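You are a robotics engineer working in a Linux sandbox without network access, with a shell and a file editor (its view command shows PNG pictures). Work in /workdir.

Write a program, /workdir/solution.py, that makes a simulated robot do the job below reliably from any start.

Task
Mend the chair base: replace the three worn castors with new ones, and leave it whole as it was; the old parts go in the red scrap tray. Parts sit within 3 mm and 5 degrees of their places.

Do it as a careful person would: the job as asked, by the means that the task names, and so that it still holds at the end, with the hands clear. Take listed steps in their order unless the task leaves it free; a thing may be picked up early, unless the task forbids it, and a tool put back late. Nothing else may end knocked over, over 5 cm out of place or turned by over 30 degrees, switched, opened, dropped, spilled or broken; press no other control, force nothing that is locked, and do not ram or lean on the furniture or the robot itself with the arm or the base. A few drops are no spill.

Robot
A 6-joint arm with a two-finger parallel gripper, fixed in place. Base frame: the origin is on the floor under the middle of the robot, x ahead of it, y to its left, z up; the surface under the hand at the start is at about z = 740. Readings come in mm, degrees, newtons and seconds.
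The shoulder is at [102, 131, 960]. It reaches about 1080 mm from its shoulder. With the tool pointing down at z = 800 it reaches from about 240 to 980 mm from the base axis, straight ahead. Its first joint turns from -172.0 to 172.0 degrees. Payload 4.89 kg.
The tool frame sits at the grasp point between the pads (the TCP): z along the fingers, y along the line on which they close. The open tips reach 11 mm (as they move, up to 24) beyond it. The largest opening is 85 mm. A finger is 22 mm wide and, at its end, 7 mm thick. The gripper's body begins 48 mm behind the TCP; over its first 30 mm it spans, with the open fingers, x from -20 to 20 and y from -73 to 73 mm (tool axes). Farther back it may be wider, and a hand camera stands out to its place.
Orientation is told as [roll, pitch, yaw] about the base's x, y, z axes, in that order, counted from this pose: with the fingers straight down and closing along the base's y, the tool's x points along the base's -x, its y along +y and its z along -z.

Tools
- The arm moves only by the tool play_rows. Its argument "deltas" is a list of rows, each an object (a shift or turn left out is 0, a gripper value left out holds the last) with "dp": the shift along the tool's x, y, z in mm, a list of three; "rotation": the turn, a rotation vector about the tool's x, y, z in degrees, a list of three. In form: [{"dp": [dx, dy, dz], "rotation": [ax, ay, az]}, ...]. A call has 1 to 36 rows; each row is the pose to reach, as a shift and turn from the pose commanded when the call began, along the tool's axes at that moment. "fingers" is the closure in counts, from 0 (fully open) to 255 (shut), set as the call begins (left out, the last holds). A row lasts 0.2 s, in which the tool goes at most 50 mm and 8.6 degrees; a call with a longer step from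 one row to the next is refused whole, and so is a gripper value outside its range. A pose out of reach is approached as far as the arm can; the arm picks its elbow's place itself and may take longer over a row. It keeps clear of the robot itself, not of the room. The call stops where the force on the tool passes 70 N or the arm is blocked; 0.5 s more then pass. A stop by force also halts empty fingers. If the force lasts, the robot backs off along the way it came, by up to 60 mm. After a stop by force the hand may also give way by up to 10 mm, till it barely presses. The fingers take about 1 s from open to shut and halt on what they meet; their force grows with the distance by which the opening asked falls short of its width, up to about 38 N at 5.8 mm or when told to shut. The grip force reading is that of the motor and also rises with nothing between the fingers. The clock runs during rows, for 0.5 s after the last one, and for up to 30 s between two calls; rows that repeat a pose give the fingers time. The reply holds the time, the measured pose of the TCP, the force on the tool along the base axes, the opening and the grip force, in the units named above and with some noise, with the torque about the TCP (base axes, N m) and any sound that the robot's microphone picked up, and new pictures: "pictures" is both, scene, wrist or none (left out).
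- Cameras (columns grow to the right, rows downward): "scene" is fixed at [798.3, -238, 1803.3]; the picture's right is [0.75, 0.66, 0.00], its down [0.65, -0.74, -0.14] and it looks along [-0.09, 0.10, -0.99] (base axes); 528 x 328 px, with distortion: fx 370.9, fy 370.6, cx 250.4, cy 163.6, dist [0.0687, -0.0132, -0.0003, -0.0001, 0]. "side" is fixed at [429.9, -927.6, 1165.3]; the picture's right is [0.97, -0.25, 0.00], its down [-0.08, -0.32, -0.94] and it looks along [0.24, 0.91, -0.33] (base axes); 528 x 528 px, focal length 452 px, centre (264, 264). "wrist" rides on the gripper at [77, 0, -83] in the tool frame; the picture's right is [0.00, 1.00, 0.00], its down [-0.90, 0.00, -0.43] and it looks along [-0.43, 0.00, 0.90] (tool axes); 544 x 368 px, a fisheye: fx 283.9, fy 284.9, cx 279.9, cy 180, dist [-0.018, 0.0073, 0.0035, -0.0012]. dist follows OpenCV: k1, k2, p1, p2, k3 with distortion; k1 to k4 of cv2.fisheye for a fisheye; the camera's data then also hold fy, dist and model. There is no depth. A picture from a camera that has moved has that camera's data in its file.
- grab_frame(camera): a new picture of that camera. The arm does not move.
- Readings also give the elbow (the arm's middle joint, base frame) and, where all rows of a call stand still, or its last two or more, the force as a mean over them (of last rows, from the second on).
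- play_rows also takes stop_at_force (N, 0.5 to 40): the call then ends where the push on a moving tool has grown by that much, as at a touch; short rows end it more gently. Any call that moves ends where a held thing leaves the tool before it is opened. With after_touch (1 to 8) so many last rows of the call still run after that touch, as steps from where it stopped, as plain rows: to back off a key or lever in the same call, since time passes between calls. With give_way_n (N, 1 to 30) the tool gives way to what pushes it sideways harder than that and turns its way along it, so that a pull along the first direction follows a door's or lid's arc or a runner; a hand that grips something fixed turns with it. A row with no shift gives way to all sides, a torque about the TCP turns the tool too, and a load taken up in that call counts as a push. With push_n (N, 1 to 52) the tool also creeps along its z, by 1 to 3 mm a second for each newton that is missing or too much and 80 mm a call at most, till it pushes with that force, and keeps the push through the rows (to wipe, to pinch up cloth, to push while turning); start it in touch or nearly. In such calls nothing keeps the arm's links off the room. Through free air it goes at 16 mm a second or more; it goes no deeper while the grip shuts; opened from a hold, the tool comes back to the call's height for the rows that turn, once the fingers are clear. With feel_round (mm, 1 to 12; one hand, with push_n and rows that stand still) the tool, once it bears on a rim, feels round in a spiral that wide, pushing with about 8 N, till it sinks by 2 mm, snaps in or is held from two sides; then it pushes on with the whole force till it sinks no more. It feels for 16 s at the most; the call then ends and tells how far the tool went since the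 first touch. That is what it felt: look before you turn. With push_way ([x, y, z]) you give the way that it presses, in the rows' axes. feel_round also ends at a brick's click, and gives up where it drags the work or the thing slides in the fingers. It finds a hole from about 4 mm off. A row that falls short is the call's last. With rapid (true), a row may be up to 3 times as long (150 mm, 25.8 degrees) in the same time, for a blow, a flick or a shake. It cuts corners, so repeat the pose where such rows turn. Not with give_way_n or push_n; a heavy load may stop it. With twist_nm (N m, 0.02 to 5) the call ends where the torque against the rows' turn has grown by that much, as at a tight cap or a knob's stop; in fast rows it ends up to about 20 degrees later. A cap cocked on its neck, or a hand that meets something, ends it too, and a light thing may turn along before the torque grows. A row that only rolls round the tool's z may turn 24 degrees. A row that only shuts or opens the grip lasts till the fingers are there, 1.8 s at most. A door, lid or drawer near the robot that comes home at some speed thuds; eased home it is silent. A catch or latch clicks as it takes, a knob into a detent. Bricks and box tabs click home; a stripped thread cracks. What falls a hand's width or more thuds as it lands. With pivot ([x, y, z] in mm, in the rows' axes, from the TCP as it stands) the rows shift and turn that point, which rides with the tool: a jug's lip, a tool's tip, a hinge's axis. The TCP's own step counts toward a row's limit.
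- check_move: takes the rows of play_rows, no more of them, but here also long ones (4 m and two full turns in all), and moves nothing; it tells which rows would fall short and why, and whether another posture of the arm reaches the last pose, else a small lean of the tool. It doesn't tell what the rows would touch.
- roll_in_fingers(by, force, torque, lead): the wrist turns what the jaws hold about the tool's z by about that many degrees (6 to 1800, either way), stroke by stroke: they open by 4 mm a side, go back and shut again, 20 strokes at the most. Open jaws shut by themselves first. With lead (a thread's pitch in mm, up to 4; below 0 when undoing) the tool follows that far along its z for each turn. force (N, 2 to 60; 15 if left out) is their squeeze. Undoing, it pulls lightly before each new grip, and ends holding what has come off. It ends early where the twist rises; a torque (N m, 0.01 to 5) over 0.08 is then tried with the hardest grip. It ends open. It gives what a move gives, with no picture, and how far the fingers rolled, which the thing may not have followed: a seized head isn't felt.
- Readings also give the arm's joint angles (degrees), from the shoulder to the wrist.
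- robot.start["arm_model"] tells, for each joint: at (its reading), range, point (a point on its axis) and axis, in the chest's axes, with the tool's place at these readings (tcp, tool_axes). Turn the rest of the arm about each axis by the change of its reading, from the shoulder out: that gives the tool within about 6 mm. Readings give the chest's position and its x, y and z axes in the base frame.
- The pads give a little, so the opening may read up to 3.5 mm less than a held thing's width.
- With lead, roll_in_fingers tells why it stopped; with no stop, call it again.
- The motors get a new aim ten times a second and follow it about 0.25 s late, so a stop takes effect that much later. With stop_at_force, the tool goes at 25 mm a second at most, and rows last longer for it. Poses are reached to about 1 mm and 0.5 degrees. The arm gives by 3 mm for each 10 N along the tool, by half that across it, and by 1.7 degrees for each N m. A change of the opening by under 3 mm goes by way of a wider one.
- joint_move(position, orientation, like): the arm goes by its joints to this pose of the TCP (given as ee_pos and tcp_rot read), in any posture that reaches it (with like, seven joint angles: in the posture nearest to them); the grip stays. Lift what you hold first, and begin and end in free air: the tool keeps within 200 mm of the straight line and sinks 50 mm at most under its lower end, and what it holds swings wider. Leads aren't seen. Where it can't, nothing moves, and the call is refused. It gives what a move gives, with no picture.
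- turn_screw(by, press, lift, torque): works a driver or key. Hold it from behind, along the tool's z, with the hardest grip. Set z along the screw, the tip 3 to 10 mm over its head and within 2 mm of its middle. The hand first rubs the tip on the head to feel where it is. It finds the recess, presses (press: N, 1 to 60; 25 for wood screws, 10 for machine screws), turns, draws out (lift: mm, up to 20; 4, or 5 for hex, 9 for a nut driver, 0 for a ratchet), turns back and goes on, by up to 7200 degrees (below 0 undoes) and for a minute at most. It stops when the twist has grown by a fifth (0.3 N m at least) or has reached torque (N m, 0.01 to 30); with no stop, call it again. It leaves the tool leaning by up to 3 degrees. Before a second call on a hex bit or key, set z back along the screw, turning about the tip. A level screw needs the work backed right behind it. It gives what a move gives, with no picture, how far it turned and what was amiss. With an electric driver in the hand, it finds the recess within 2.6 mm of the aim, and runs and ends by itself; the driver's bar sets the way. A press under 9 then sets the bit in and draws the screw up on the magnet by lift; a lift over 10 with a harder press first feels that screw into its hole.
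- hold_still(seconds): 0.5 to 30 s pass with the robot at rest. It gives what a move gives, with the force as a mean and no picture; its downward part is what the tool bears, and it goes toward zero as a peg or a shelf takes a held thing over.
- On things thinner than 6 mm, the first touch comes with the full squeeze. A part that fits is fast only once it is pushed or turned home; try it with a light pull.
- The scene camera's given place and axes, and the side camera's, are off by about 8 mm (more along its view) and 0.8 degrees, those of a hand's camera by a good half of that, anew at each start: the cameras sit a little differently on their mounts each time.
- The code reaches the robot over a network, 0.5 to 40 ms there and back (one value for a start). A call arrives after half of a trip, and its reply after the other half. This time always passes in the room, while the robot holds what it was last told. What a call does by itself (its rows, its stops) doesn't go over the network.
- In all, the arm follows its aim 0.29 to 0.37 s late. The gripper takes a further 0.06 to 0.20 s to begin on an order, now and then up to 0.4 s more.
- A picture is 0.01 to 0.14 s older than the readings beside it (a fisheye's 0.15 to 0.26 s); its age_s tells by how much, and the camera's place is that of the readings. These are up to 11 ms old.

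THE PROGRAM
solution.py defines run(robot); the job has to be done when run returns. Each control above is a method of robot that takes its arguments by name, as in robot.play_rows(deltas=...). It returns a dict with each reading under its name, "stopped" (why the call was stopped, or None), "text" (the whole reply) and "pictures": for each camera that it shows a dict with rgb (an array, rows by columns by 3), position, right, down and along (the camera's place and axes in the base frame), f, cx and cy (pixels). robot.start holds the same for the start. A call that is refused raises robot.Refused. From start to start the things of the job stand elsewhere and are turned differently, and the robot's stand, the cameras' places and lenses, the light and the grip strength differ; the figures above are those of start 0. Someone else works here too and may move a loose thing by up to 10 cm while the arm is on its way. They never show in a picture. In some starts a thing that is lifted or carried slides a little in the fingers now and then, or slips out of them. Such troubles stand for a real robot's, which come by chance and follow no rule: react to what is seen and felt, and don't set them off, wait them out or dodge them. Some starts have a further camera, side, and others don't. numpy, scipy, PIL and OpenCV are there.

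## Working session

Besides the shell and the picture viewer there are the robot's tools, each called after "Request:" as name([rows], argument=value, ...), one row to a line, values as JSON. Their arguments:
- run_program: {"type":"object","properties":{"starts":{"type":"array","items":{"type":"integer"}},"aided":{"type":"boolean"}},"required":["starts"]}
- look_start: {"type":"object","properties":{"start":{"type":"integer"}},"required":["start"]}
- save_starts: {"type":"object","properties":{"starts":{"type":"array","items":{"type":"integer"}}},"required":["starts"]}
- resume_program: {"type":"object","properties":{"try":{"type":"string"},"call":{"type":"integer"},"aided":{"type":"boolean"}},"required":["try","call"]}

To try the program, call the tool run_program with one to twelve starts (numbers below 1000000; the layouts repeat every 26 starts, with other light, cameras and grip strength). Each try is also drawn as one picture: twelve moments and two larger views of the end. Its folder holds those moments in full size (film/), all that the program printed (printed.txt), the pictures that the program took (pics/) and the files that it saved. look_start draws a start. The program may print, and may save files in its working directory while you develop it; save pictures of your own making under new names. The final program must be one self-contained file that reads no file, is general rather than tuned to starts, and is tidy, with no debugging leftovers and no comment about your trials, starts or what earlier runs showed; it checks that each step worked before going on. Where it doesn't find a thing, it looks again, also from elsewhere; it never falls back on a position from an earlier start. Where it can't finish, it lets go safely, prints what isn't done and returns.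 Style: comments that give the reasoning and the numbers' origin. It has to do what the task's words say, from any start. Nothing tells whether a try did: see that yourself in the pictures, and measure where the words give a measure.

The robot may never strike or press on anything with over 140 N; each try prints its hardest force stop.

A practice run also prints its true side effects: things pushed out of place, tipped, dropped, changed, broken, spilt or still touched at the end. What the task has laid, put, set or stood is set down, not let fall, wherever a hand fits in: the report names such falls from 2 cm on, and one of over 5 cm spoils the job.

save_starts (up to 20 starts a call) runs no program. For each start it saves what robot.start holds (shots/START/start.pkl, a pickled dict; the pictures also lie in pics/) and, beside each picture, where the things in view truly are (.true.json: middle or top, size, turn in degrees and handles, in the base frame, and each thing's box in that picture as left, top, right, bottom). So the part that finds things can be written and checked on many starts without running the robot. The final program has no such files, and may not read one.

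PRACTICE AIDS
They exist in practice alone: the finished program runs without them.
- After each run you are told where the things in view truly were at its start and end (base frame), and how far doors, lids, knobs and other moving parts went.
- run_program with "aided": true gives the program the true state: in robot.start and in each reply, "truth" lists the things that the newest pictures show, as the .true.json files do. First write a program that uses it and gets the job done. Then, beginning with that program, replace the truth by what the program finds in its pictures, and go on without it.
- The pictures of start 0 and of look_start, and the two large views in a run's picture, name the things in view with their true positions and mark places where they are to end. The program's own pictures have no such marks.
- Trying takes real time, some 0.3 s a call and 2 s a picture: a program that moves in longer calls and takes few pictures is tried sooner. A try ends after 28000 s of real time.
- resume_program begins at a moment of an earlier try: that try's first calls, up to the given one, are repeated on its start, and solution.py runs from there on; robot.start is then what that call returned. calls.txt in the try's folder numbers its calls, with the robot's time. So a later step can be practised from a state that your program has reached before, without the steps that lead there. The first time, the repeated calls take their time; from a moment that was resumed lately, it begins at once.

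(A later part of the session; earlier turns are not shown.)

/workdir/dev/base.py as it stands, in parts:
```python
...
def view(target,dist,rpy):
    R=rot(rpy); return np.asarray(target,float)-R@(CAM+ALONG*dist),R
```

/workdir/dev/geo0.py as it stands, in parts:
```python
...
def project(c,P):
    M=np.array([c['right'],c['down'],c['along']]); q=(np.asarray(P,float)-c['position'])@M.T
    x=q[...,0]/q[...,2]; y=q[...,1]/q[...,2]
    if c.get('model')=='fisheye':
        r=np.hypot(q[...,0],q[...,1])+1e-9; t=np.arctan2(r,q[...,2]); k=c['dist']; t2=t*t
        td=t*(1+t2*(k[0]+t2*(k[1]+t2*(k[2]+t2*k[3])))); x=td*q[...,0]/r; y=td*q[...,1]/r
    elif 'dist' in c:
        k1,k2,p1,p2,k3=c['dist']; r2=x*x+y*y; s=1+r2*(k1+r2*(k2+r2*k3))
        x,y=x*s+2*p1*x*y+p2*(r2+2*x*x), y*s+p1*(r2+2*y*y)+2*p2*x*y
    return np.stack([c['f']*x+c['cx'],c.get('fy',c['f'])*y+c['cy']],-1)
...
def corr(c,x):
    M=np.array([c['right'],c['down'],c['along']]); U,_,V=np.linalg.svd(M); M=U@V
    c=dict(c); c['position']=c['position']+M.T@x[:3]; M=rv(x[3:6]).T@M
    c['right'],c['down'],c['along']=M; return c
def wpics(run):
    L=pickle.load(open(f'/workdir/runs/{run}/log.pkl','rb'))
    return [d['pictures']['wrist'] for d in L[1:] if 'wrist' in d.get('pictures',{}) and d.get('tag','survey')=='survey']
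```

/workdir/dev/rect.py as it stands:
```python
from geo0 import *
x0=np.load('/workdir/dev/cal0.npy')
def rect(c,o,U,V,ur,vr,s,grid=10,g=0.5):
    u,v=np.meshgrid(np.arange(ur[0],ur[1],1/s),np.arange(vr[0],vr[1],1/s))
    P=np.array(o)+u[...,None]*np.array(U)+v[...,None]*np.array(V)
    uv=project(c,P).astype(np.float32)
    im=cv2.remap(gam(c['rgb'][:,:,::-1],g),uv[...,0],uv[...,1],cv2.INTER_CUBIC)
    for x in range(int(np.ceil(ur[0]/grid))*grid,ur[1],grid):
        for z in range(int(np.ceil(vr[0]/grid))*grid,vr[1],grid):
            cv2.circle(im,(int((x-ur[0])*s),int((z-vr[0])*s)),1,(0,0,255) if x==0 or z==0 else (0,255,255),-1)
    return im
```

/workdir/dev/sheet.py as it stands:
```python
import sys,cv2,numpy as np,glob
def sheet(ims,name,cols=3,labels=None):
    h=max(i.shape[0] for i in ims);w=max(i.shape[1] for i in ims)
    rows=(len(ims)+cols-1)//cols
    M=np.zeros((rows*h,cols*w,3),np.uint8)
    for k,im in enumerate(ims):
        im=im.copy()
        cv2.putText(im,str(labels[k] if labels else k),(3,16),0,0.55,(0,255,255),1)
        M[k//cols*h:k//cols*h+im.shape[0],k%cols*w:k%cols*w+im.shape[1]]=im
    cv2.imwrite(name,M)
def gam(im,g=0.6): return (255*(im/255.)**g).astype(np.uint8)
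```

View /workdir/dev/a.png

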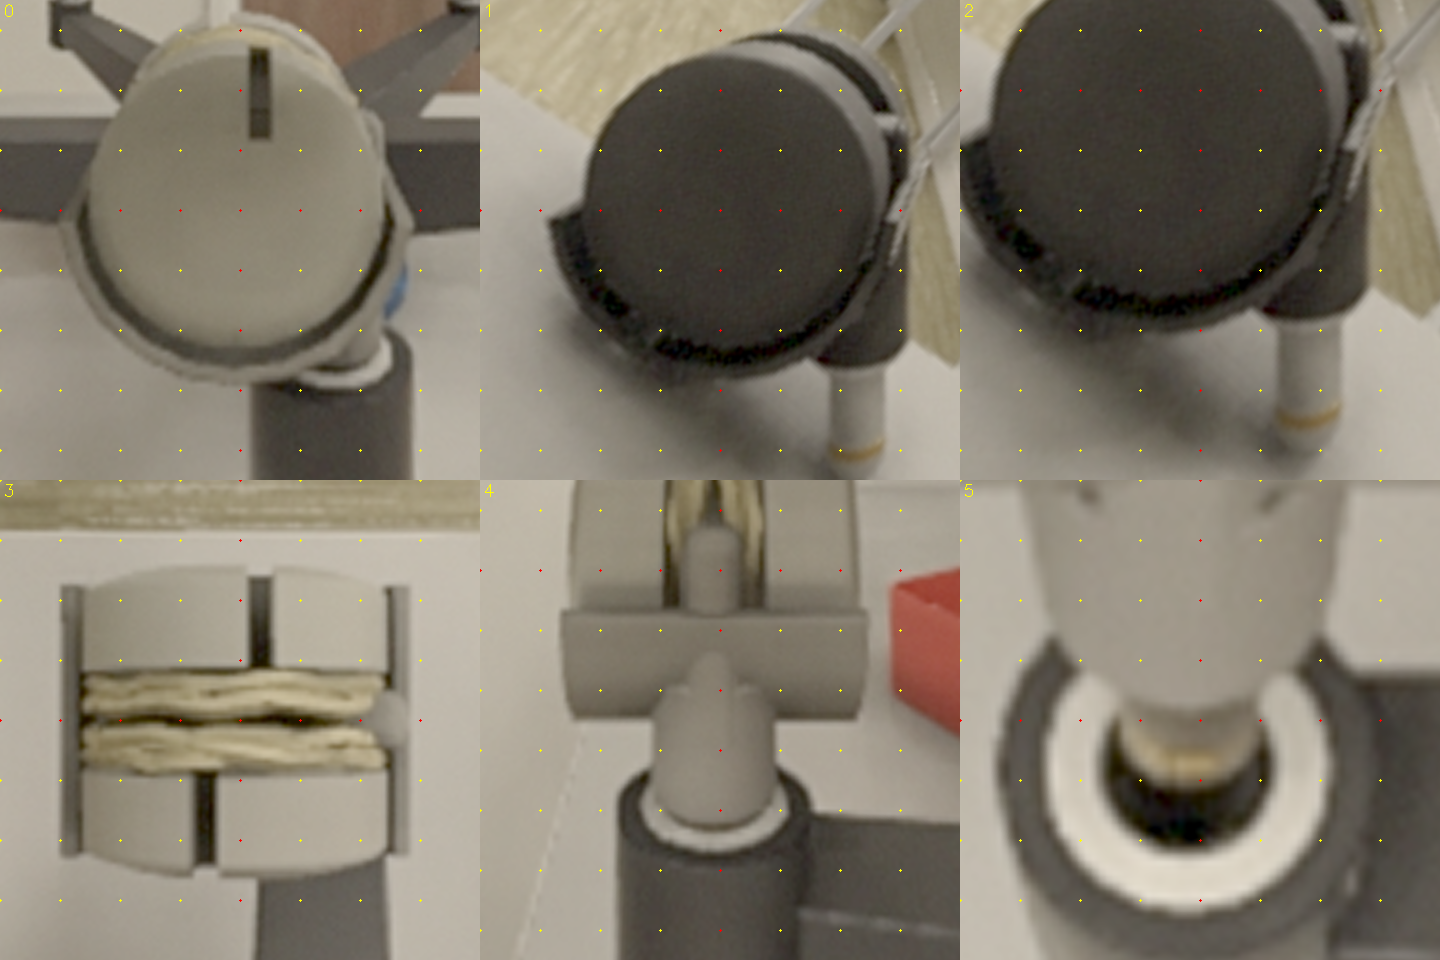

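```bash
cd /workdir/dev; python3 - <<'E'
from rect import *
A=[corr(c,x0) for c in wpics('004_start0')]; B=[corr(c,x0) for c in wpics('006_start0')]; D=[corr(c,x0) for c in wpics('005_start0')]
ims=[]
ims.append(rect(B[0],[755,-85,838],[1,0,0],[0,-1,0],(-270,90),(-70,70),4))
ims.append(rect(B[5],[755,-85,740],[1,0,0],[0,0,-1],(-270,90),(-130,10),4))
L=pickle.load(open('../runs/006_start0/log.pkl','rb'))
c=L[0]['pictures']['side']
ims.append(rect(c,[755,-85,740],[1,0,0],[0,0,-1],(-270,90),(-130,10),4))
sheet(ims,'a.png',1)
E
```

```text
(no output)
```

View /workdir/dev/a.png

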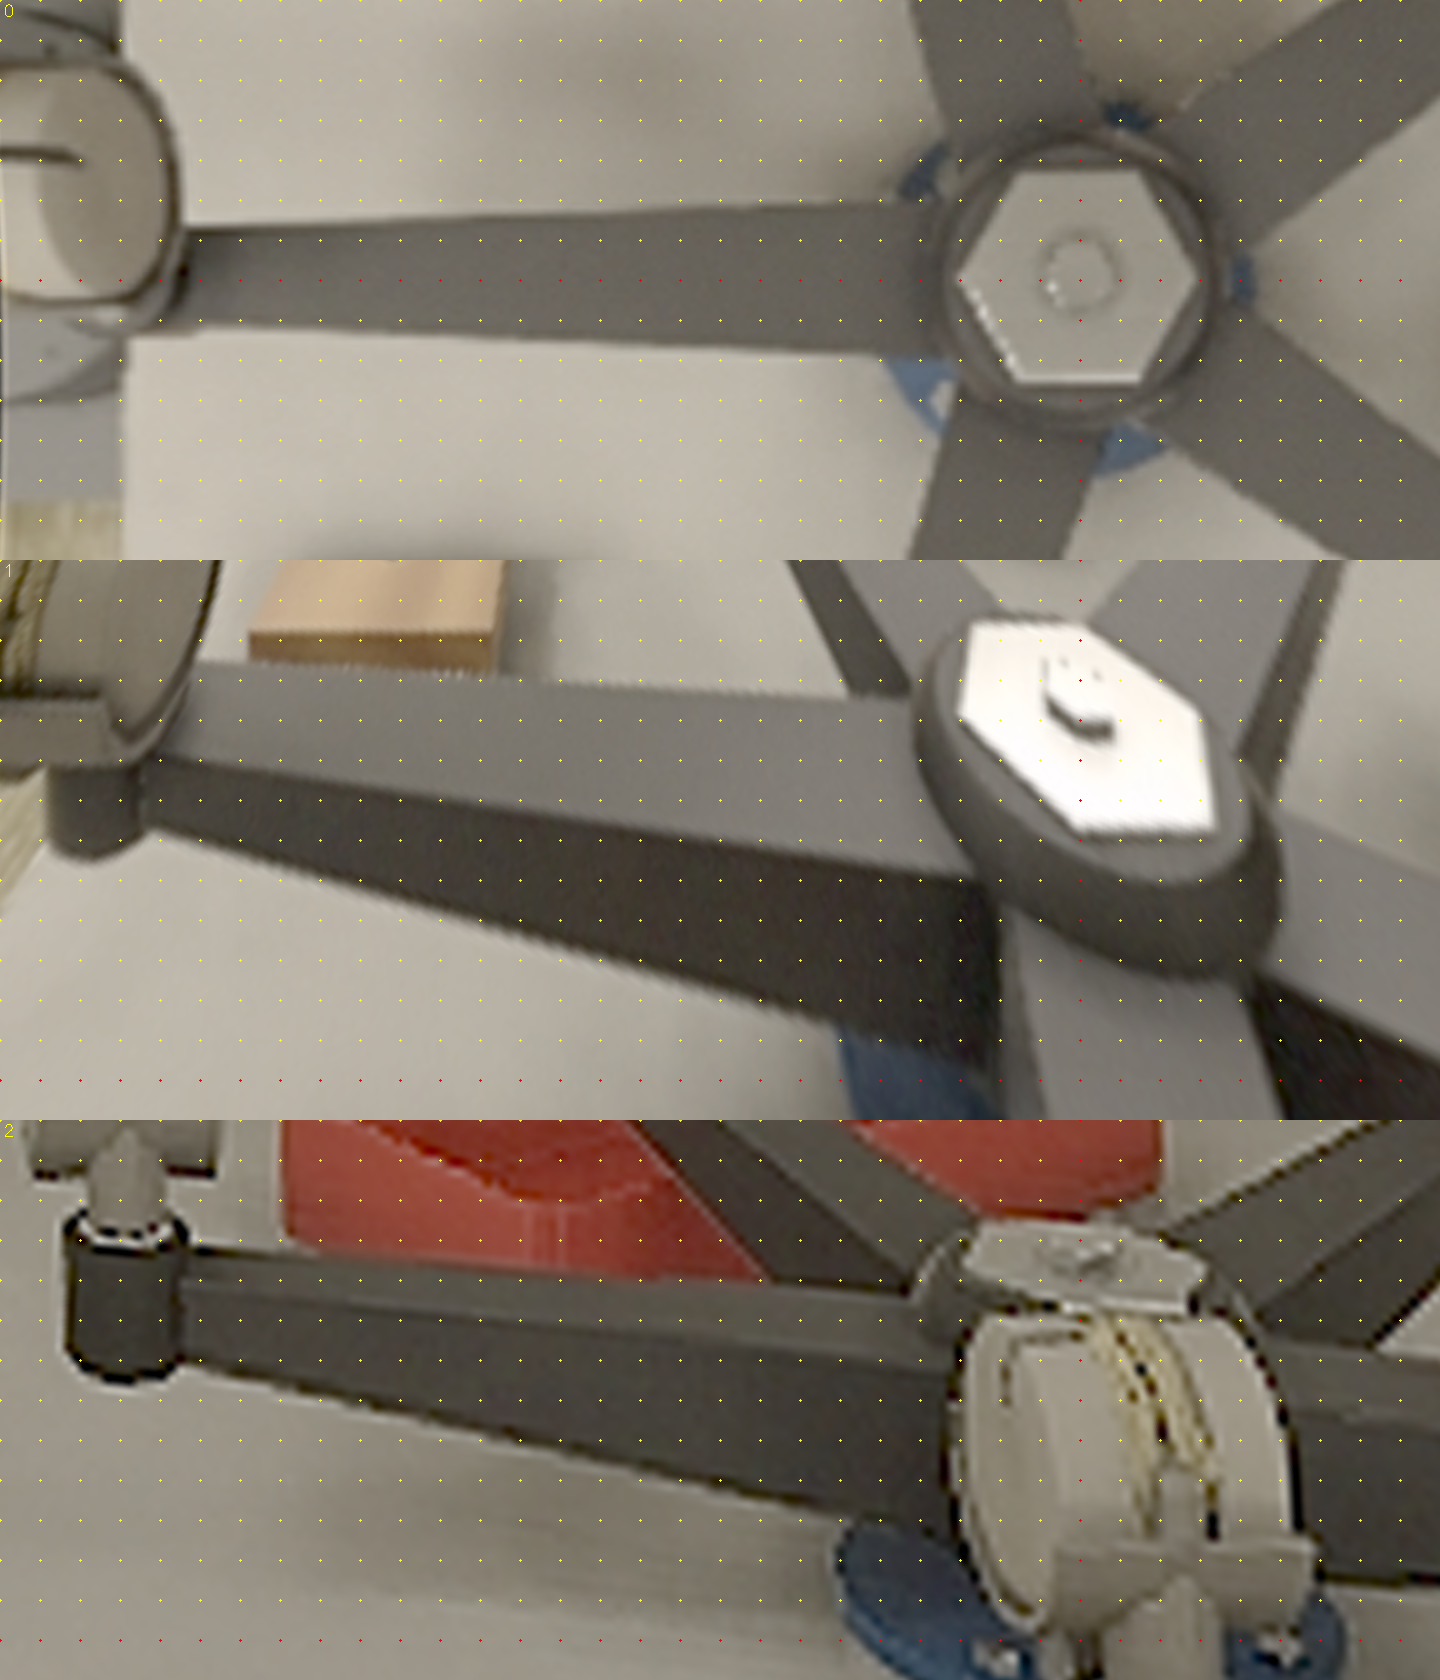

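```bash
mkdir -p /workdir/src; cd /workdir/src; cat > s0_head.py <<'E'
import itertools

import cv2
import numpy as np
from scipy.spatial import ConvexHull
from scipy.spatial.transform import Rotation

X, Y, Z = np.eye(3)


# ---------------------------------------------------------------- poses
# A pose is a 4 x 4 matrix; lengths are mm and angles degrees throughout.

def unit(v):
    v = np.asarray(v, float)
    return v / (np.linalg.norm(v, axis=-1, keepdims=True) + 1e-12)


def turn(vector):
    """The rotation matrix of a rotation vector."""
    return Rotation.from_rotvec(np.radians(vector)).as_matrix()


def turn_of(matrix):
    """The rotation vector of a rotation matrix."""
    return np.degrees(Rotation.from_matrix(matrix).as_rotvec())


def pose(place=(0, 0, 0), axes=np.eye(3)):
    T = np.eye(4)
    T[:3, :3], T[:3, 3] = axes, place
    return T


def inverse(T):
    return pose(-T[:3, :3].T @ T[:3, 3], T[:3, :3].T)


def apply(T, points):
    return np.asarray(points, float) @ T[:3, :3].T + T[:3, 3]


def shifted(T, by):
    return pose(T[:3, 3] + by, T[:3, :3])


def nudged(T, step):
    """T after a shift step[:3] and a turn step[3:] about its own origin, both in the outer axes."""
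    return pose(T[:3, 3] + step[:3], turn(step[3:]) @ T[:3, :3])


def apart(A, B):
    """Distance and angle between two poses."""
    return np.linalg.norm(A[:3, 3] - B[:3, 3]), np.linalg.norm(turn_of(A[:3, :3].T @ B[:3, :3]))


def heading(angle):
    return np.array([np.cos(np.radians(angle)), np.sin(np.radians(angle)), 0.0])


def bearing(v):
    return np.degrees(np.arctan2(v[1], v[0]))


def wrapped(angle):
    return (angle + 180.0) % 360.0 - 180.0


# ---------------------------------------------------------------- solids

class Solid:
    """A convex body: corners for outlines, faces for sight lines and clearance.

    tone is DARK for black plastic, whose outline always gets brighter outwards, PALE for a body
    whose outline may go either way, and None for one that only hides things or stands in the way.
    """
    DARK, PALE = 1, 2

    def __init__(self, corners, tone=None, faces=None):
        self.corners, self.tone = np.asarray(corners, float), tone
        if faces is None:
            faces = ConvexHull(self.corners).equations
            faces = faces[np.unique(faces.round(3) + 0.0, axis=0, return_index=True)[1]]
        self.faces = faces
        self.low, self.high = self.corners.min(0), self.corners.max(0)
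        self.middle = (self.low + self.high) / 2
        self.radius = np.linalg.norm(self.corners - self.middle, axis=1).max()

    def at(self, T):
        normals = self.faces[:, :3] @ T[:3, :3].T
        return Solid(apply(T, self.corners), self.tone,
                     np.column_stack([normals, self.faces[:, 3] - normals @ T[:3, 3]]))

    def distance(self, points):
        """Never more than the true distance; below zero inside."""
        return (points @ self.faces[:, :3].T + self.faces[:, 3]).max(-1)

    def entry(self, eye, rays):
        """How far each unit ray from eye runs before it enters; inf where it passes by."""
        out = np.full(len(rays), np.inf)
        to = self.middle - eye
        along = rays @ to
        near = np.flatnonzero((to @ to - along ** 2 < self.radius ** 2) & (along > -self.radius))
        if len(near):
            slope = rays[near] @ self.faces[:, :3].T
            slope[slope == 0] = 1e-12
            t = -(self.faces[:, :3] @ eye + self.faces[:, 3]) / slope
            enter = np.where(slope < 0, t, -np.inf).max(1)
            leave = np.where(slope > 0, t, np.inf).min(1)
            out[near] = np.where((enter < leave) & (leave > 0), enter, np.inf)
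        return out


def placed(solids, T):
    return [s.at(T) for s in solids]


def first_hit(solids, eye, rays):
    out = np.full(len(rays), np.inf)
    for s in solids:
        out = np.minimum(out, s.entry(eye, rays))
    return out


def box(xs, ys, zs):
    return np.array(list(itertools.product(xs, ys, zs)), float)


def lathe(profile, axis=2, about=(0, 0, 0), sides=28, arc=None):
    """Corners of a body of revolution; profile lists (radius, place along the axis)."""
    angles = np.radians(np.linspace(*arc, sides) if arc else np.arange(sides) * 360.0 / sides)
    first, second = [np.eye(3)[k] for k in range(3) if k != axis]
    ring = np.outer(np.cos(angles), first) + np.outer(np.sin(angles), second)
    return np.concatenate([r * ring + h * np.eye(3)[axis] for r, h in profile]) + about
E
cat > s2_view.py <<'E'


# ---------------------------------------------------------------- pictures

class View:
    """A picture with its camera. mount is the hand camera's correction, shared by all its views."""

    def __init__(self, picture, mount=None, hand=()):
        self.rgb = np.asarray(picture['rgb'], np.uint8)
        self.lens = picture
        u, _, v = np.linalg.svd(np.column_stack([picture[k] for k in ('right', 'down', 'along')]))
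        self.told = pose(picture['position'], u @ v)
        self.mount = [np.eye(4)] if mount is None else mount
        self.hand = list(hand)
        # The brightest channel keeps the red tray and the wood apart from black plastic.
        self.bright = cv2.GaussianBlur(self.rgb.astype(np.float32), (0, 0), 0.7).max(2)
        self.level = float(np.percentile(self.bright, 75))

    @property
    def pose(self):
        return self.told @ self.mount[0]

    @property
    def eye(self):
        return self.pose[:3, 3]

    def pixels(self, points, camera=None):
        T = self.pose if camera is None else camera
        q = (np.asarray(points, float) - T[:3, 3]) @ T[:3, :3]
        k = self.lens.get('dist', np.zeros(5))
        if self.lens.get('model') == 'fisheye':
            r = np.hypot(q[..., 0], q[..., 1]) + 1e-9
            t = np.arctan2(r, q[..., 2])
            t = t * (1 + t ** 2 * (k[0] + t ** 2 * (k[1] + t ** 2 * (k[2] + t ** 2 * k[3]))))
            x, y = t * q[..., 0] / r, t * q[..., 1] / r
        else:
            depth = np.maximum(q[..., 2], 1.0)
            x, y = np.clip(q[..., 0] / depth, -1.5, 1.5), np.clip(q[..., 1] / depth, -1.5, 1.5)
            r2 = x * x + y * y
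            s = 1 + r2 * (k[0] + r2 * (k[1] + r2 * k[4]))
            x, y = (x * s + 2 * k[2] * x * y + k[3] * (r2 + 2 * x * x),
                    y * s + 2 * k[3] * x * y + k[2] * (r2 + 2 * y * y))
        return np.stack([self.lens['f'] * x + self.lens['cx'],
                         self.lens.get('fy', self.lens['f']) * y + self.lens['cy']], -1)

    def inside(self, uv, border=3):
        h, w = self.bright.shape
        ok = (uv[..., 0] > border) & (uv[..., 0] < w - 1 - border)
        ok &= (uv[..., 1] > border) & (uv[..., 1] < h - 1 - border)
        if self.lens.get('model') == 'fisheye':
            # The corners lie outside the lens's image circle, which ends at about 1.07 f.
            ok &= np.hypot(uv[..., 0] - self.lens['cx'], uv[..., 1] - self.lens['cy']) < self.lens['f']
        return ok

    def sample(self, image, uv):
        shape = uv.shape[:-1]
        flat = uv.reshape(-1, 2).astype(np.float32)
        n = len(flat)
        flat = np.concatenate([flat, np.zeros((512 - n % 512, 2), np.float32)]).reshape(-1, 512, 2)
        out = cv2.remap(image, flat, None, cv2.INTER_LINEAR, borderMode=cv2.BORDER_REPLICATE)
        return out.reshape((-1,) + image.shape[2:])[:n].reshape(shape + image.shape[2:])

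    def sees(self, points, solids=()):
        """Which points lie in the picture with neither the hand nor one of the solids before them."""
        flat = points.reshape(-1, 3)
        ok = self.inside(self.pixels(flat))
        to = flat[ok] - self.eye
        ok[ok] = first_hit(self.hand + list(solids), self.eye, unit(to)) > np.linalg.norm(to, axis=1)
        return ok.reshape(points.shape[:-1])


def outline(view, solids, others, spacing=3.0):
    """Points on the solids' outlines that ought to show as edges, with outward normals and tones.

    A point is left out where something hides it, or where black lies before black.
    """
    eye = view.eye
    points, outwards, owners = [], [], []
    for n, solid in enumerate(solids):
        ahead = unit(solid.middle - eye)
        to = solid.corners - eye
        depth = to @ ahead
        if solid.tone is None or depth.min() < 10:
            continue
        first = unit(np.cross(ahead, X if abs(ahead[0]) < 0.8 else Y))
        flat = to @ np.column_stack([first, np.cross(ahead, first)]) / depth[:, None] * view.lens['f']
        ring = cv2.convexHull(flat.astype(np.float32), returnPoints=False).ravel()
        after = np.roll(ring, -1)
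        length = np.linalg.norm(flat[after] - flat[ring], axis=1)
        ends = np.cumsum(length)
        marks = np.arange(spacing / 2, ends[-1], spacing)
        side = np.searchsorted(ends, marks)
        share = 1 - (ends[side] - marks) / length[side]
        a, b = solid.corners[ring[side]], solid.corners[after[side]]
        p = a + (b - a) * share[:, None]
        out = unit(np.cross(b - a, p - eye))
        points.append(p)
        outwards.append(out * np.sign(out @ (eye - solid.corners.mean(0)))[:, None])
        owners.append(np.full(len(p), n))
    if not points:
        return np.zeros((0, 3)), np.zeros((0, 2)), np.zeros(0, int)
    p, out, owner = np.concatenate(points), np.concatenate(outwards), np.concatenate(owners)
    keep = view.inside(view.pixels(p))
    p, out, owner = p[keep], out[keep], owner[keep]
    far = np.linalg.norm(p - eye, axis=1)
    tone = np.array([s.tone or 0 for s in solids])[owner]
    # The sight line is tested 1.5 pixels outside the outline, where the edge's bright side is read.
    rays = unit(p + out * (1.5 * far / view.lens['f'])[:, None] - eye)
    keep = np.ones(len(p), bool)
    for solid in list(solids) + list(others) + view.hand:
        hit = solid.entry(eye, rays)
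        keep &= hit > far + 2
        if solid.tone == Solid.DARK:
            keep &= ~(np.isfinite(hit) & (tone == Solid.DARK))
    p, out, tone, far = p[keep], out[keep], tone[keep], far[keep]
    along = view.pixels(p + np.cross(out, unit(p - eye))) - view.pixels(p)
    normal = unit(along[:, ::-1] * (1, -1))
    normal *= np.sign(((view.pixels(p + out) - view.pixels(p)) * normal).sum(1))[:, None]
    return p, normal, tone


def edges(view, points, normals, tones, reach):
    """For each outline point: how many pixels outwards the picture's edge lies, and how clear it is."""
    steps = np.arange(-reach - 1, reach + 1.01, 0.5)
    line = view.sample(view.bright, view.pixels(points)[:, None] + steps[:, None] * normals[:, None])
    slope = (line[:, 2:] - line[:, :-2]) / view.level
    slope = np.where((tones == Solid.DARK)[:, None], slope, abs(slope))
    steps = steps[1:-1]
    peak = (slope[:, 1:-1] >= slope[:, :-2]) & (slope[:, 1:-1] > slope[:, 2:]) & (slope[:, 1:-1] > 0.012)
    merit = np.where(peak, np.sqrt(abs(slope[:, 1:-1])) * np.exp(-0.7 * (steps[1:-1] / reach) ** 2), 0)
    best, rows = merit.argmax(1) + 1, np.arange(len(points))
    a, b, c = slope[rows, best - 1], slope[rows, best], slope[rows, best + 1]
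    offset = steps[best] + 0.25 * np.clip((a - c) / np.minimum(a - 2 * b + c, -1e-6), -1, 1)
    # A rise of a tenth of the table's brightness within a pixel is a fully clear edge.
    return offset, np.where(merit.max(1) > 0, np.clip(b / 0.1, 0, 1), 0.0)
E
cd ../dev; cat > fitgeo.py <<'E'
exec(open('/workdir/src/s0_head.py').read()); exec(open('/workdir/src/s2_view.py').read())
import pickle, geo0
from sheet import *
D,P=Solid.DARK,Solid.PALE
G=dict(wr=25,wi=8,wo=23,wc=1,hr=29.5,hy=23,ha=3,nr=9.5,nx=18,nz=-36.5,sr=5.5,sz=-58,wz=139,
 br=16,bt=101.5,bb=69,R=240,lw0=21,lw1=12.5,lt0=82,lt1=96,lb0=38,lb1=72,hubr=38,hubt=95,hubb=30,hx=755,hy_=-85,hz=740,hyaw=180,
 c0=0,c1=0,c2=0,c3=0,c4=0,c5=0,webr=4.5,webx=22.5,webz=5)
for k in range(5): G['y%d'%k]=-90
for n,(c,yaw) in enumerate([([691,-449,762],19),([843,-303,762],-170),([929,-111,762],-11)]):
    R=turn([0,0,yaw])@turn([0,-42.4,0]); o=np.array(c)+16.5*R[:,2]
    for k,v in zip('xyzat',list(o)+[yaw,42.4]): G['n%d%s'%(n,k)]=v
def castor(g,t):
    w=[(g['wr'],g['wi']),(g['wr'],g['wo']-g['wc']),(g['wr']-g['wc'],g['wo'])]
    return [(lathe(w,1),t),(lathe([(r,-h) for r,h in w],1),t),(lathe([(g['hr'],-g['hy']),(g['hr'],g['hy'])],1,sides=15,arc=(180+g['ha'],360-g['ha'])),t),
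      (lathe([(g['nr'],g['nz']),(g['nr'],-22)],2,(g['nx'],0,0),16),t),(lathe([(g['sr'],g['nz']),(g['sr'],g['sz']+2),(g['sr']-1.5,g['sz'])],2,(g['nx'],0,0),14),P),
      (np.concatenate([lathe([(g['webr'],-22),(g['webr'],g['webz'])],2,(g['webx'],0,0),8),lathe([(20,-4.5),(20,4.5)],1,sides=12)]),t)]
def model(g):
    o=[]; H=pose([g['hx'],g['hy_'],g['hz']],turn([0,0,g['hyaw']]))
    o.append((apply(H,lathe([(g['hubr'],g['hubb']),(g['hubr'],g['hubt'])])),D))
    o.append((apply(H,lathe([(60,0),(60,8)])),None))
    for k in range(5):
        T=H@pose(axes=turn([0,0,72*k]))
        o.append((apply(T,np.concatenate([box([30],[-g['lw0'],g['lw0']],[g['lb0'],g['lt0']]),box([230],[-g['lw1'],g['lw1']],[g['lb1'],g['lt1']])])),D))
        o.append((apply(T,lathe([(g['br'],g['bb']),(g['br'],g['bt'])],2,(g['R'],0,0),20)),D))
        C=pose(apply(T,[g['R'],0,g['wz']]),turn([0,0,g['y%d'%k]]))@pose([-g['nx'],0,0])
        o+=[(apply(C,v),t) for v,t in castor(g,D if k in(2,3) else P)]
    for n in range(3):
        C=pose([g['n%d%s'%(n,k)] for k in 'xyz'],turn([0,0,g['n%da'%n]])@turn([0,-g['n%dt'%n],0]))
        o+=[(apply(C,v),t) for v,t in castor(g,D)]
    return o
mount=[np.eye(4)]
x0=np.load('cal0.npy')
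for k in range(6): G['c%d'%k]=x0[k]
pics=geo0.wpics('004_start0')+geo0.wpics('006_start0')[:17]
V=[]
for c in pics:
    v=View(c,mount); 
    T=v.told@inverse(pose([77,0,-83],np.column_stack([[0,1,0],unit([-.9,0,-.43]),unit([-.43,0,.9])])))
    v.hand=placed([Solid(box([-22,22],[s*38,s*78],[-90,15])) for s in(1,-1)]+[Solid(box([-22,22],[-50,50],[-90,-30]))],T); V.append(v)
from scipy.optimize import nnls
keys=list(G); g=dict(G)
def mnt(g): return pose([g['c0'],g['c1'],g['c2']],turn([g['c3'],g['c4'],g['c5']]))
for it,reach in enumerate([5,4,3,2,2,2]):
    M=model(g); S=[Solid(v,t) for v,t in M]; mount[0]=mnt(g)
    dM=[]
    for k in keys:
        h=dict(g); h[k]+=0.05; dM.append([(a[0]-b[0])/0.05 for a,b in zip(model(h),M)])
    J=[];r=[];w=[]
    for v in V:
        for i,s in enumerate(S):
            if s.tone is None or not v.inside(v.pixels(s.middle),-60): continue
            p,n,t=outline(v,[s],S[:i]+S[i+1:])
            if not len(p): continue
            off,cl=edges(v,p,n,t,reach)
            # weights on the corners
            C=s.corners; a=C[:,None]; 
            d=np.linalg.norm(p[:,None]-C,axis=2); W=np.zeros((len(p),len(C)))
            U=unit(C[None]-p[:,None]); cosm=np.einsum('nik,njk->nij',U,U); ij=cosm.reshape(len(p),-1).argmin(1); i0,j0=ij//len(C),ij%len(C); rr=np.arange(len(p))
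            W[rr,i0]=d[rr,j0]/(d[rr,i0]+d[rr,j0]); W[rr,j0]+=d[rr,i0]/(d[rr,i0]+d[rr,j0])
            uv=v.pixels(p); gr=np.stack([((v.pixels(p+0.05*e)-uv)*n).sum(1)/0.05 for e in np.eye(3)],1)
            j=np.zeros((len(p),len(keys)))
            for q,k in enumerate(keys):
                if k[0]=='c':
                    h=dict(g); h[k]+=0.01; j[:,q]=((v.pixels(p,v.told@mnt(h))-uv)*n).sum(1)/0.01
                elif abs(dM[q][i]).max()>1e-9: j[:,q]=((W@dM[q][i])*gr).sum(1)
            J.append(j); r.append(off); w.append(cl)
    J=np.concatenate(J); r=np.concatenate(r); w=np.concatenate(w)
    x=np.zeros(len(keys)); pr=np.array([1e6 if k=='hz' else 0.3 for k in keys]); cur=np.array([g[k]-G[k] for k in keys])
    for _ in range(6):
        e=r-J@x; ww=w/(1+(e/(0.25*reach))**2); A=J.T@(J*ww[:,None])+np.diag(pr); x=np.linalg.solve(A,J.T@(ww*r)-pr*cur)
    for k,d in zip(keys,x): g[k]+=d
    print(it,len(r),np.median(abs(r[w>.5])))
print({k:round(float(v),2) for k,v in g.items()})
pickle.dump(g,open('geo.pkl','wb'))
S=[Solid(v,t) for v,t in model(g)]; mount[0]=mnt(g); ims=[]
for k in (3,13,22,31):
    v=V[k]; im=cv2.resize(gam(v.rgb[:,:,::-1]),None,fx=2,fy=2,interpolation=cv2.INTER_CUBIC)
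    p,n,t=outline(v,S,[]); off,cl=edges(v,p,n,t,2)
    for q,o,c in zip(v.pixels(p),off,cl): cv2.circle(im,(int(q[0]*2+1),int(q[1]*2+1)),1,(0,255,0) if abs(o)<.6 and c>.2 else (0,0,255),-1)
    ims.append(im[60:660,200:940])
sheet(ims,'a.png',2)
E
time python3 fitgeo.py
```

```text
0 13548 1.0669694170355797
1 13781 0.357546404004097
2 13733 0.3367181271314621
3 13722 0.31991828978061676
4 13730 0.30971643328666687
5 13708 0.3070923313498497
{'wr': 24.87, 'wi': 7.84, 'wo': 22.48, 'wc': 2.57, 'hr': 29.37, 'hy': 22.79, 'ha': 4.66, 'nr': 9.59, 'nx': 17.91, 'nz': -34.79, 'sr': 5.35, 'sz': -58.36, 'wz': 139.79, 'br': 15.82, 'bt': 103.07, 'bb': 72.2, 'R': 240.16, 'lw0': 21.73, 'lw1': 12.38, 'lt0': 74.19, 'lt1': 94.58, 'lb0': 31.97, 'lb1': 77.29, 'hubr': 34.21, 'hubt': 89.83, 'hubb': 30.28, 'hx': 754.67, 'hy_': -84.42, 'hz': 740.0, 'hyaw': 180.01, 'c0': -1.23, 'c1': -0.78, 'c2': -1.07, 'c3': -0.17, 'c4': 0.01, 'c5': -0.26, 'webr': 4.79, 'webx': 23.89, 'webz': 6.12, 'y0': -89.93, 'y1': -90.19, 'y2': -90.33, 'y3': -89.98, 'y4': -90.16, 'n0x': 679.64, 'n0y': -452.55, 'n0z': 775.23, 'n0a': 19.16, 'n0t': 42.06, 'n1x': 853.88, 'n1y': -300.62, 'n1z': 775.32, 'n1a': -169.94, 'n1t': 42.48, 'n2x': 917.15, 'n2y': -108.11, 'n2z': 775.66, 'n2a': -10.64, 'n2t': 42.39}
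real	0m51.062s
user	0m50.524s
sys	0m0.611s
```

View /workdir/dev/a.png

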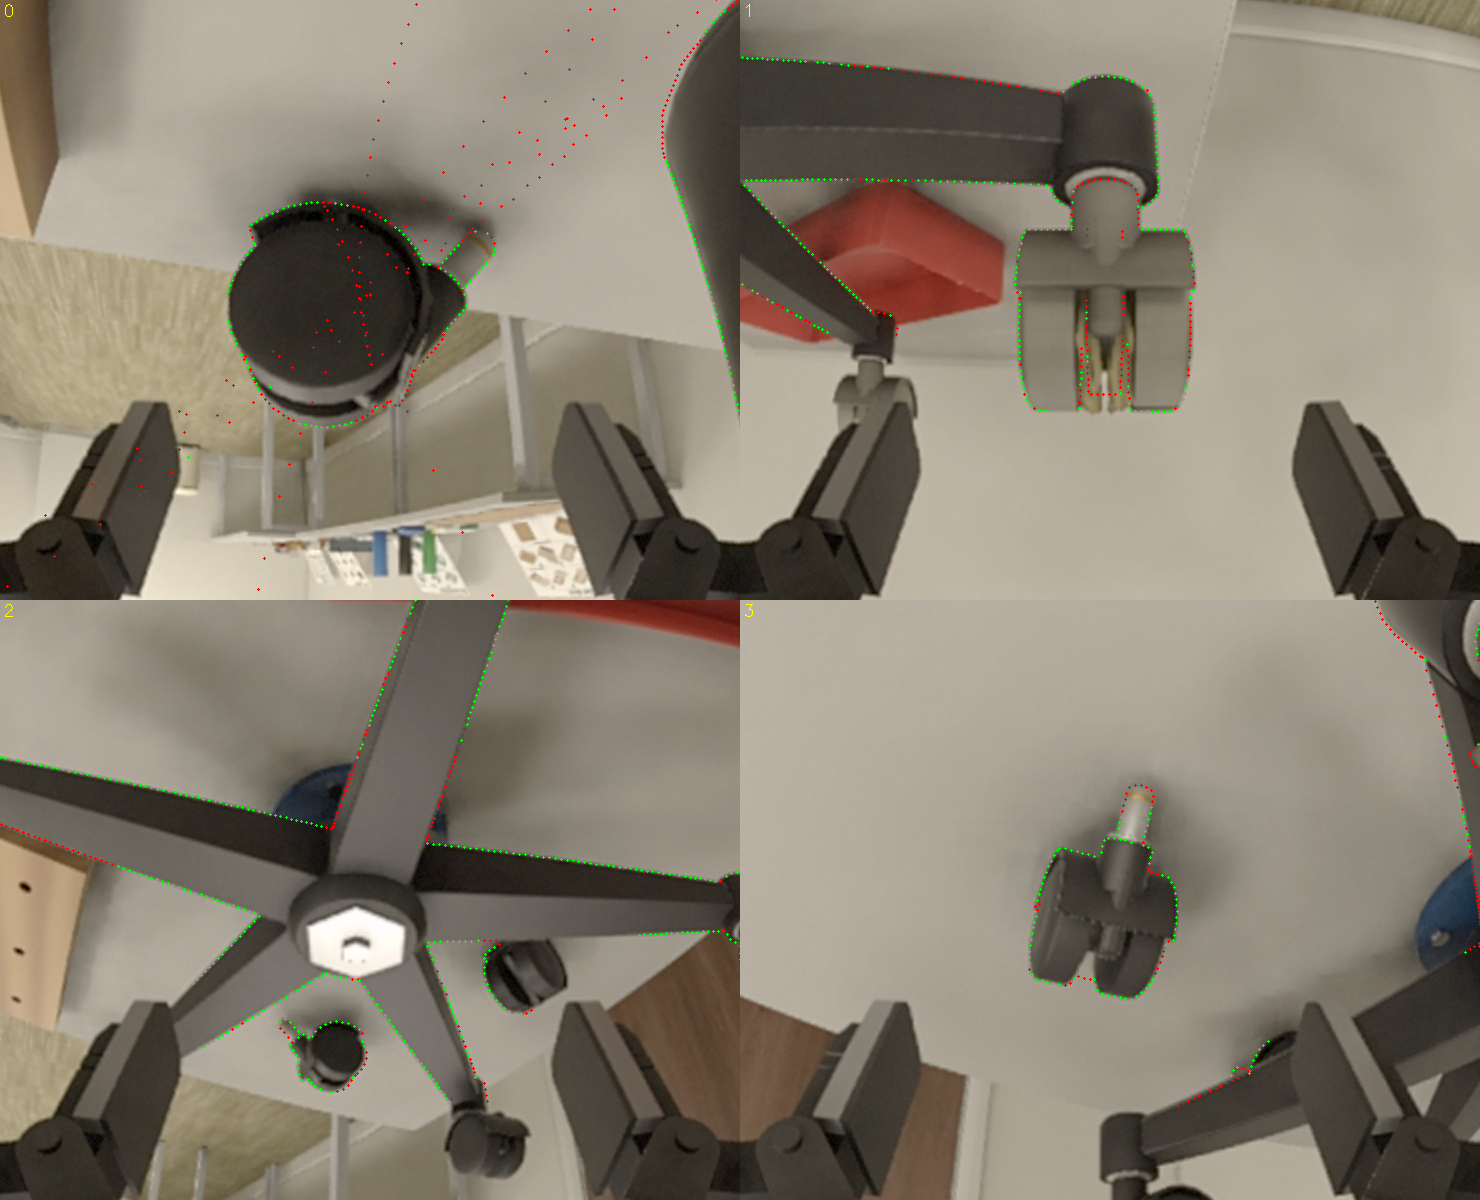

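```bash
cd /workdir/dev; python3 - <<'E'
s=open('../src/s2_view.py').read()
s=s.replace("t = np.arctan2(r, q[..., 2])\n","t = np.minimum(np.arctan2(r, q[..., 2]), 1.4)\n")
open('../src/s2_view.py','w').write(s)
s=open('fitgeo.py').read()
s=s.replace("webz=5)","webz=5,wr2=12,wo2=21,lwb0=21,lwb1=12.5,lc=2.0,lcb=2.0,web2=19,tw=65,tl=140,tw0=62,tl0=137,tc=10,th=50,tx=741,ty=182,ta=-150,rx=550,ry=-310,ra=0,rz=28,rw=45,rl=128)")
s=s.replace("mount=[np.eye(4)]","G.update({k:v for k,v in pickle.load(open('geo.pkl','rb')).items()}); G['wo']=23\nmount=[np.eye(4)]")
s=s.replace("(g['wr']-g['wc'],g['wo'])]","(g['wr']-1.5,g['wo2']),(g['wr2'],g['wo'])]").replace("lathe([(20,-4.5),(20,4.5)]","lathe([(g['web2'],-4.5),(g['web2'],4.5)]")
s=s.replace("np.concatenate([box([30],[-g['lw0'],g['lw0']],[g['lb0'],g['lt0']]),box([230],[-g['lw1'],g['lw1']],[g['lb1'],g['lt1']])])",
 "np.concatenate([box([x],[-w,w],[z]) for x,a,b,t,u in[(30,'lw0','lwb0','lt0','lb0'),(230,'lw1','lwb1','lt1','lb1')] for w,z in[(g[a]-g['lc'],g[t]),(g[a],g[t]-g['lc']),(g[b],g[u]+g['lcb']),(g[b]-g['lcb'],g[u])]])")
s=s.replace("    return o\nG.up","""    o.append((apply(pose([g['rx'],g['ry'],740],turn([0,0,g['ra']])),box([-g['rw'],g['rw']],[-g['rl'],g['rl']],[0,g['rz']])),P))
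    o.append((apply(pose([g['tx'],g['ty'],740],turn([0,0,g['ta']])),np.concatenate([lathe([(g['tc'],z)],2,(a*(g[l]-g['tc']),b*(g[w]-g['tc']),0),12) for l,w,z in[('tl0','tw0',0),('tl','tw',g['th'])] for a in(1,-1) for b in(1,-1)])),P))
    return o
G.up""")
s=s.replace("[5,4,3,2,2,2]","[3,2,2,2,2]").replace("(3,13,22,31)","(4,17,26,29)").replace("'geo.pkl','wb'","'geo2.pkl','wb'")
open('fitgeo2.py','w').write(s)
E
time python3 fitgeo2.py
```

```text
0 16821 0.6595276147127151
1 16848 0.31060800701379776
2 16808 0.2987650856375694
3 16832 0.29487283527851105
4 16810 0.2923537939786911
{'wr': 24.82, 'wi': 7.83, 'wo': 23.5, 'wc': 3.11, 'hr': 29.37, 'hy': 22.79, 'ha': 4.82, 'nr': 9.62, 'nx': 17.89, 'nz': -34.8, 'sr': 5.34, 'sz': -58.43, 'wz': 139.76, 'br': 15.85, 'bt': 103.01, 'bb': 72.3, 'R': 240.15, 'lw0': 21.74, 'lw1': 12.53, 'lt0': 74.84, 'lt1': 94.97, 'lb0': 27.52, 'lb1': 72.97, 'hubr': 34.16, 'hubt': 89.69, 'hubb': 30.28, 'hx': 754.65, 'hy_': -84.42, 'hz': 740.0, 'hyaw': 179.99, 'c0': -1.23, 'c1': -0.8, 'c2': -0.99, 'c3': -0.17, 'c4': 0.0, 'c5': -0.25, 'webr': 4.83, 'webx': 23.8, 'webz': 6.37, 'wr2': 16.95, 'wo2': 21.58, 'lwb0': 21.76, 'lwb1': 12.31, 'lc': 0.79, 'lcb': 4.51, 'web2': 18.64, 'tw': 63.42, 'tl': 138.35, 'tw0': 63.65, 'tl0': 135.79, 'tc': 10.26, 'th': 50.76, 'tx': 740.99, 'ty': 183.54, 'ta': -150.11, 'rx': 549.47, 'ry': -309.3, 'ra': -0.07, 'rz': 28.56, 'rw': 44.9, 'rl': 127.66, 'y0': -89.99, 'y1': -90.4, 'y2': -90.32, 'y3': -89.99, 'y4': -90.06, 'n0x': 679.6, 'n0y': -452.55, 'n0z': 775.26, 'n0a': 19.11, 'n0t': 42.02, 'n1x': 853.84, 'n1y': -300.67, 'n1z': 775.44, 'n1a': -169.97, 'n1t': 42.27, 'n2x': 917.21, 'n2y': -108.08, 'n2z': 775.58, 'n2a': -10.45, 'n2t': 42.22}
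real	0m52.420s
user	0m52.697s
sys	0m0.368s
```

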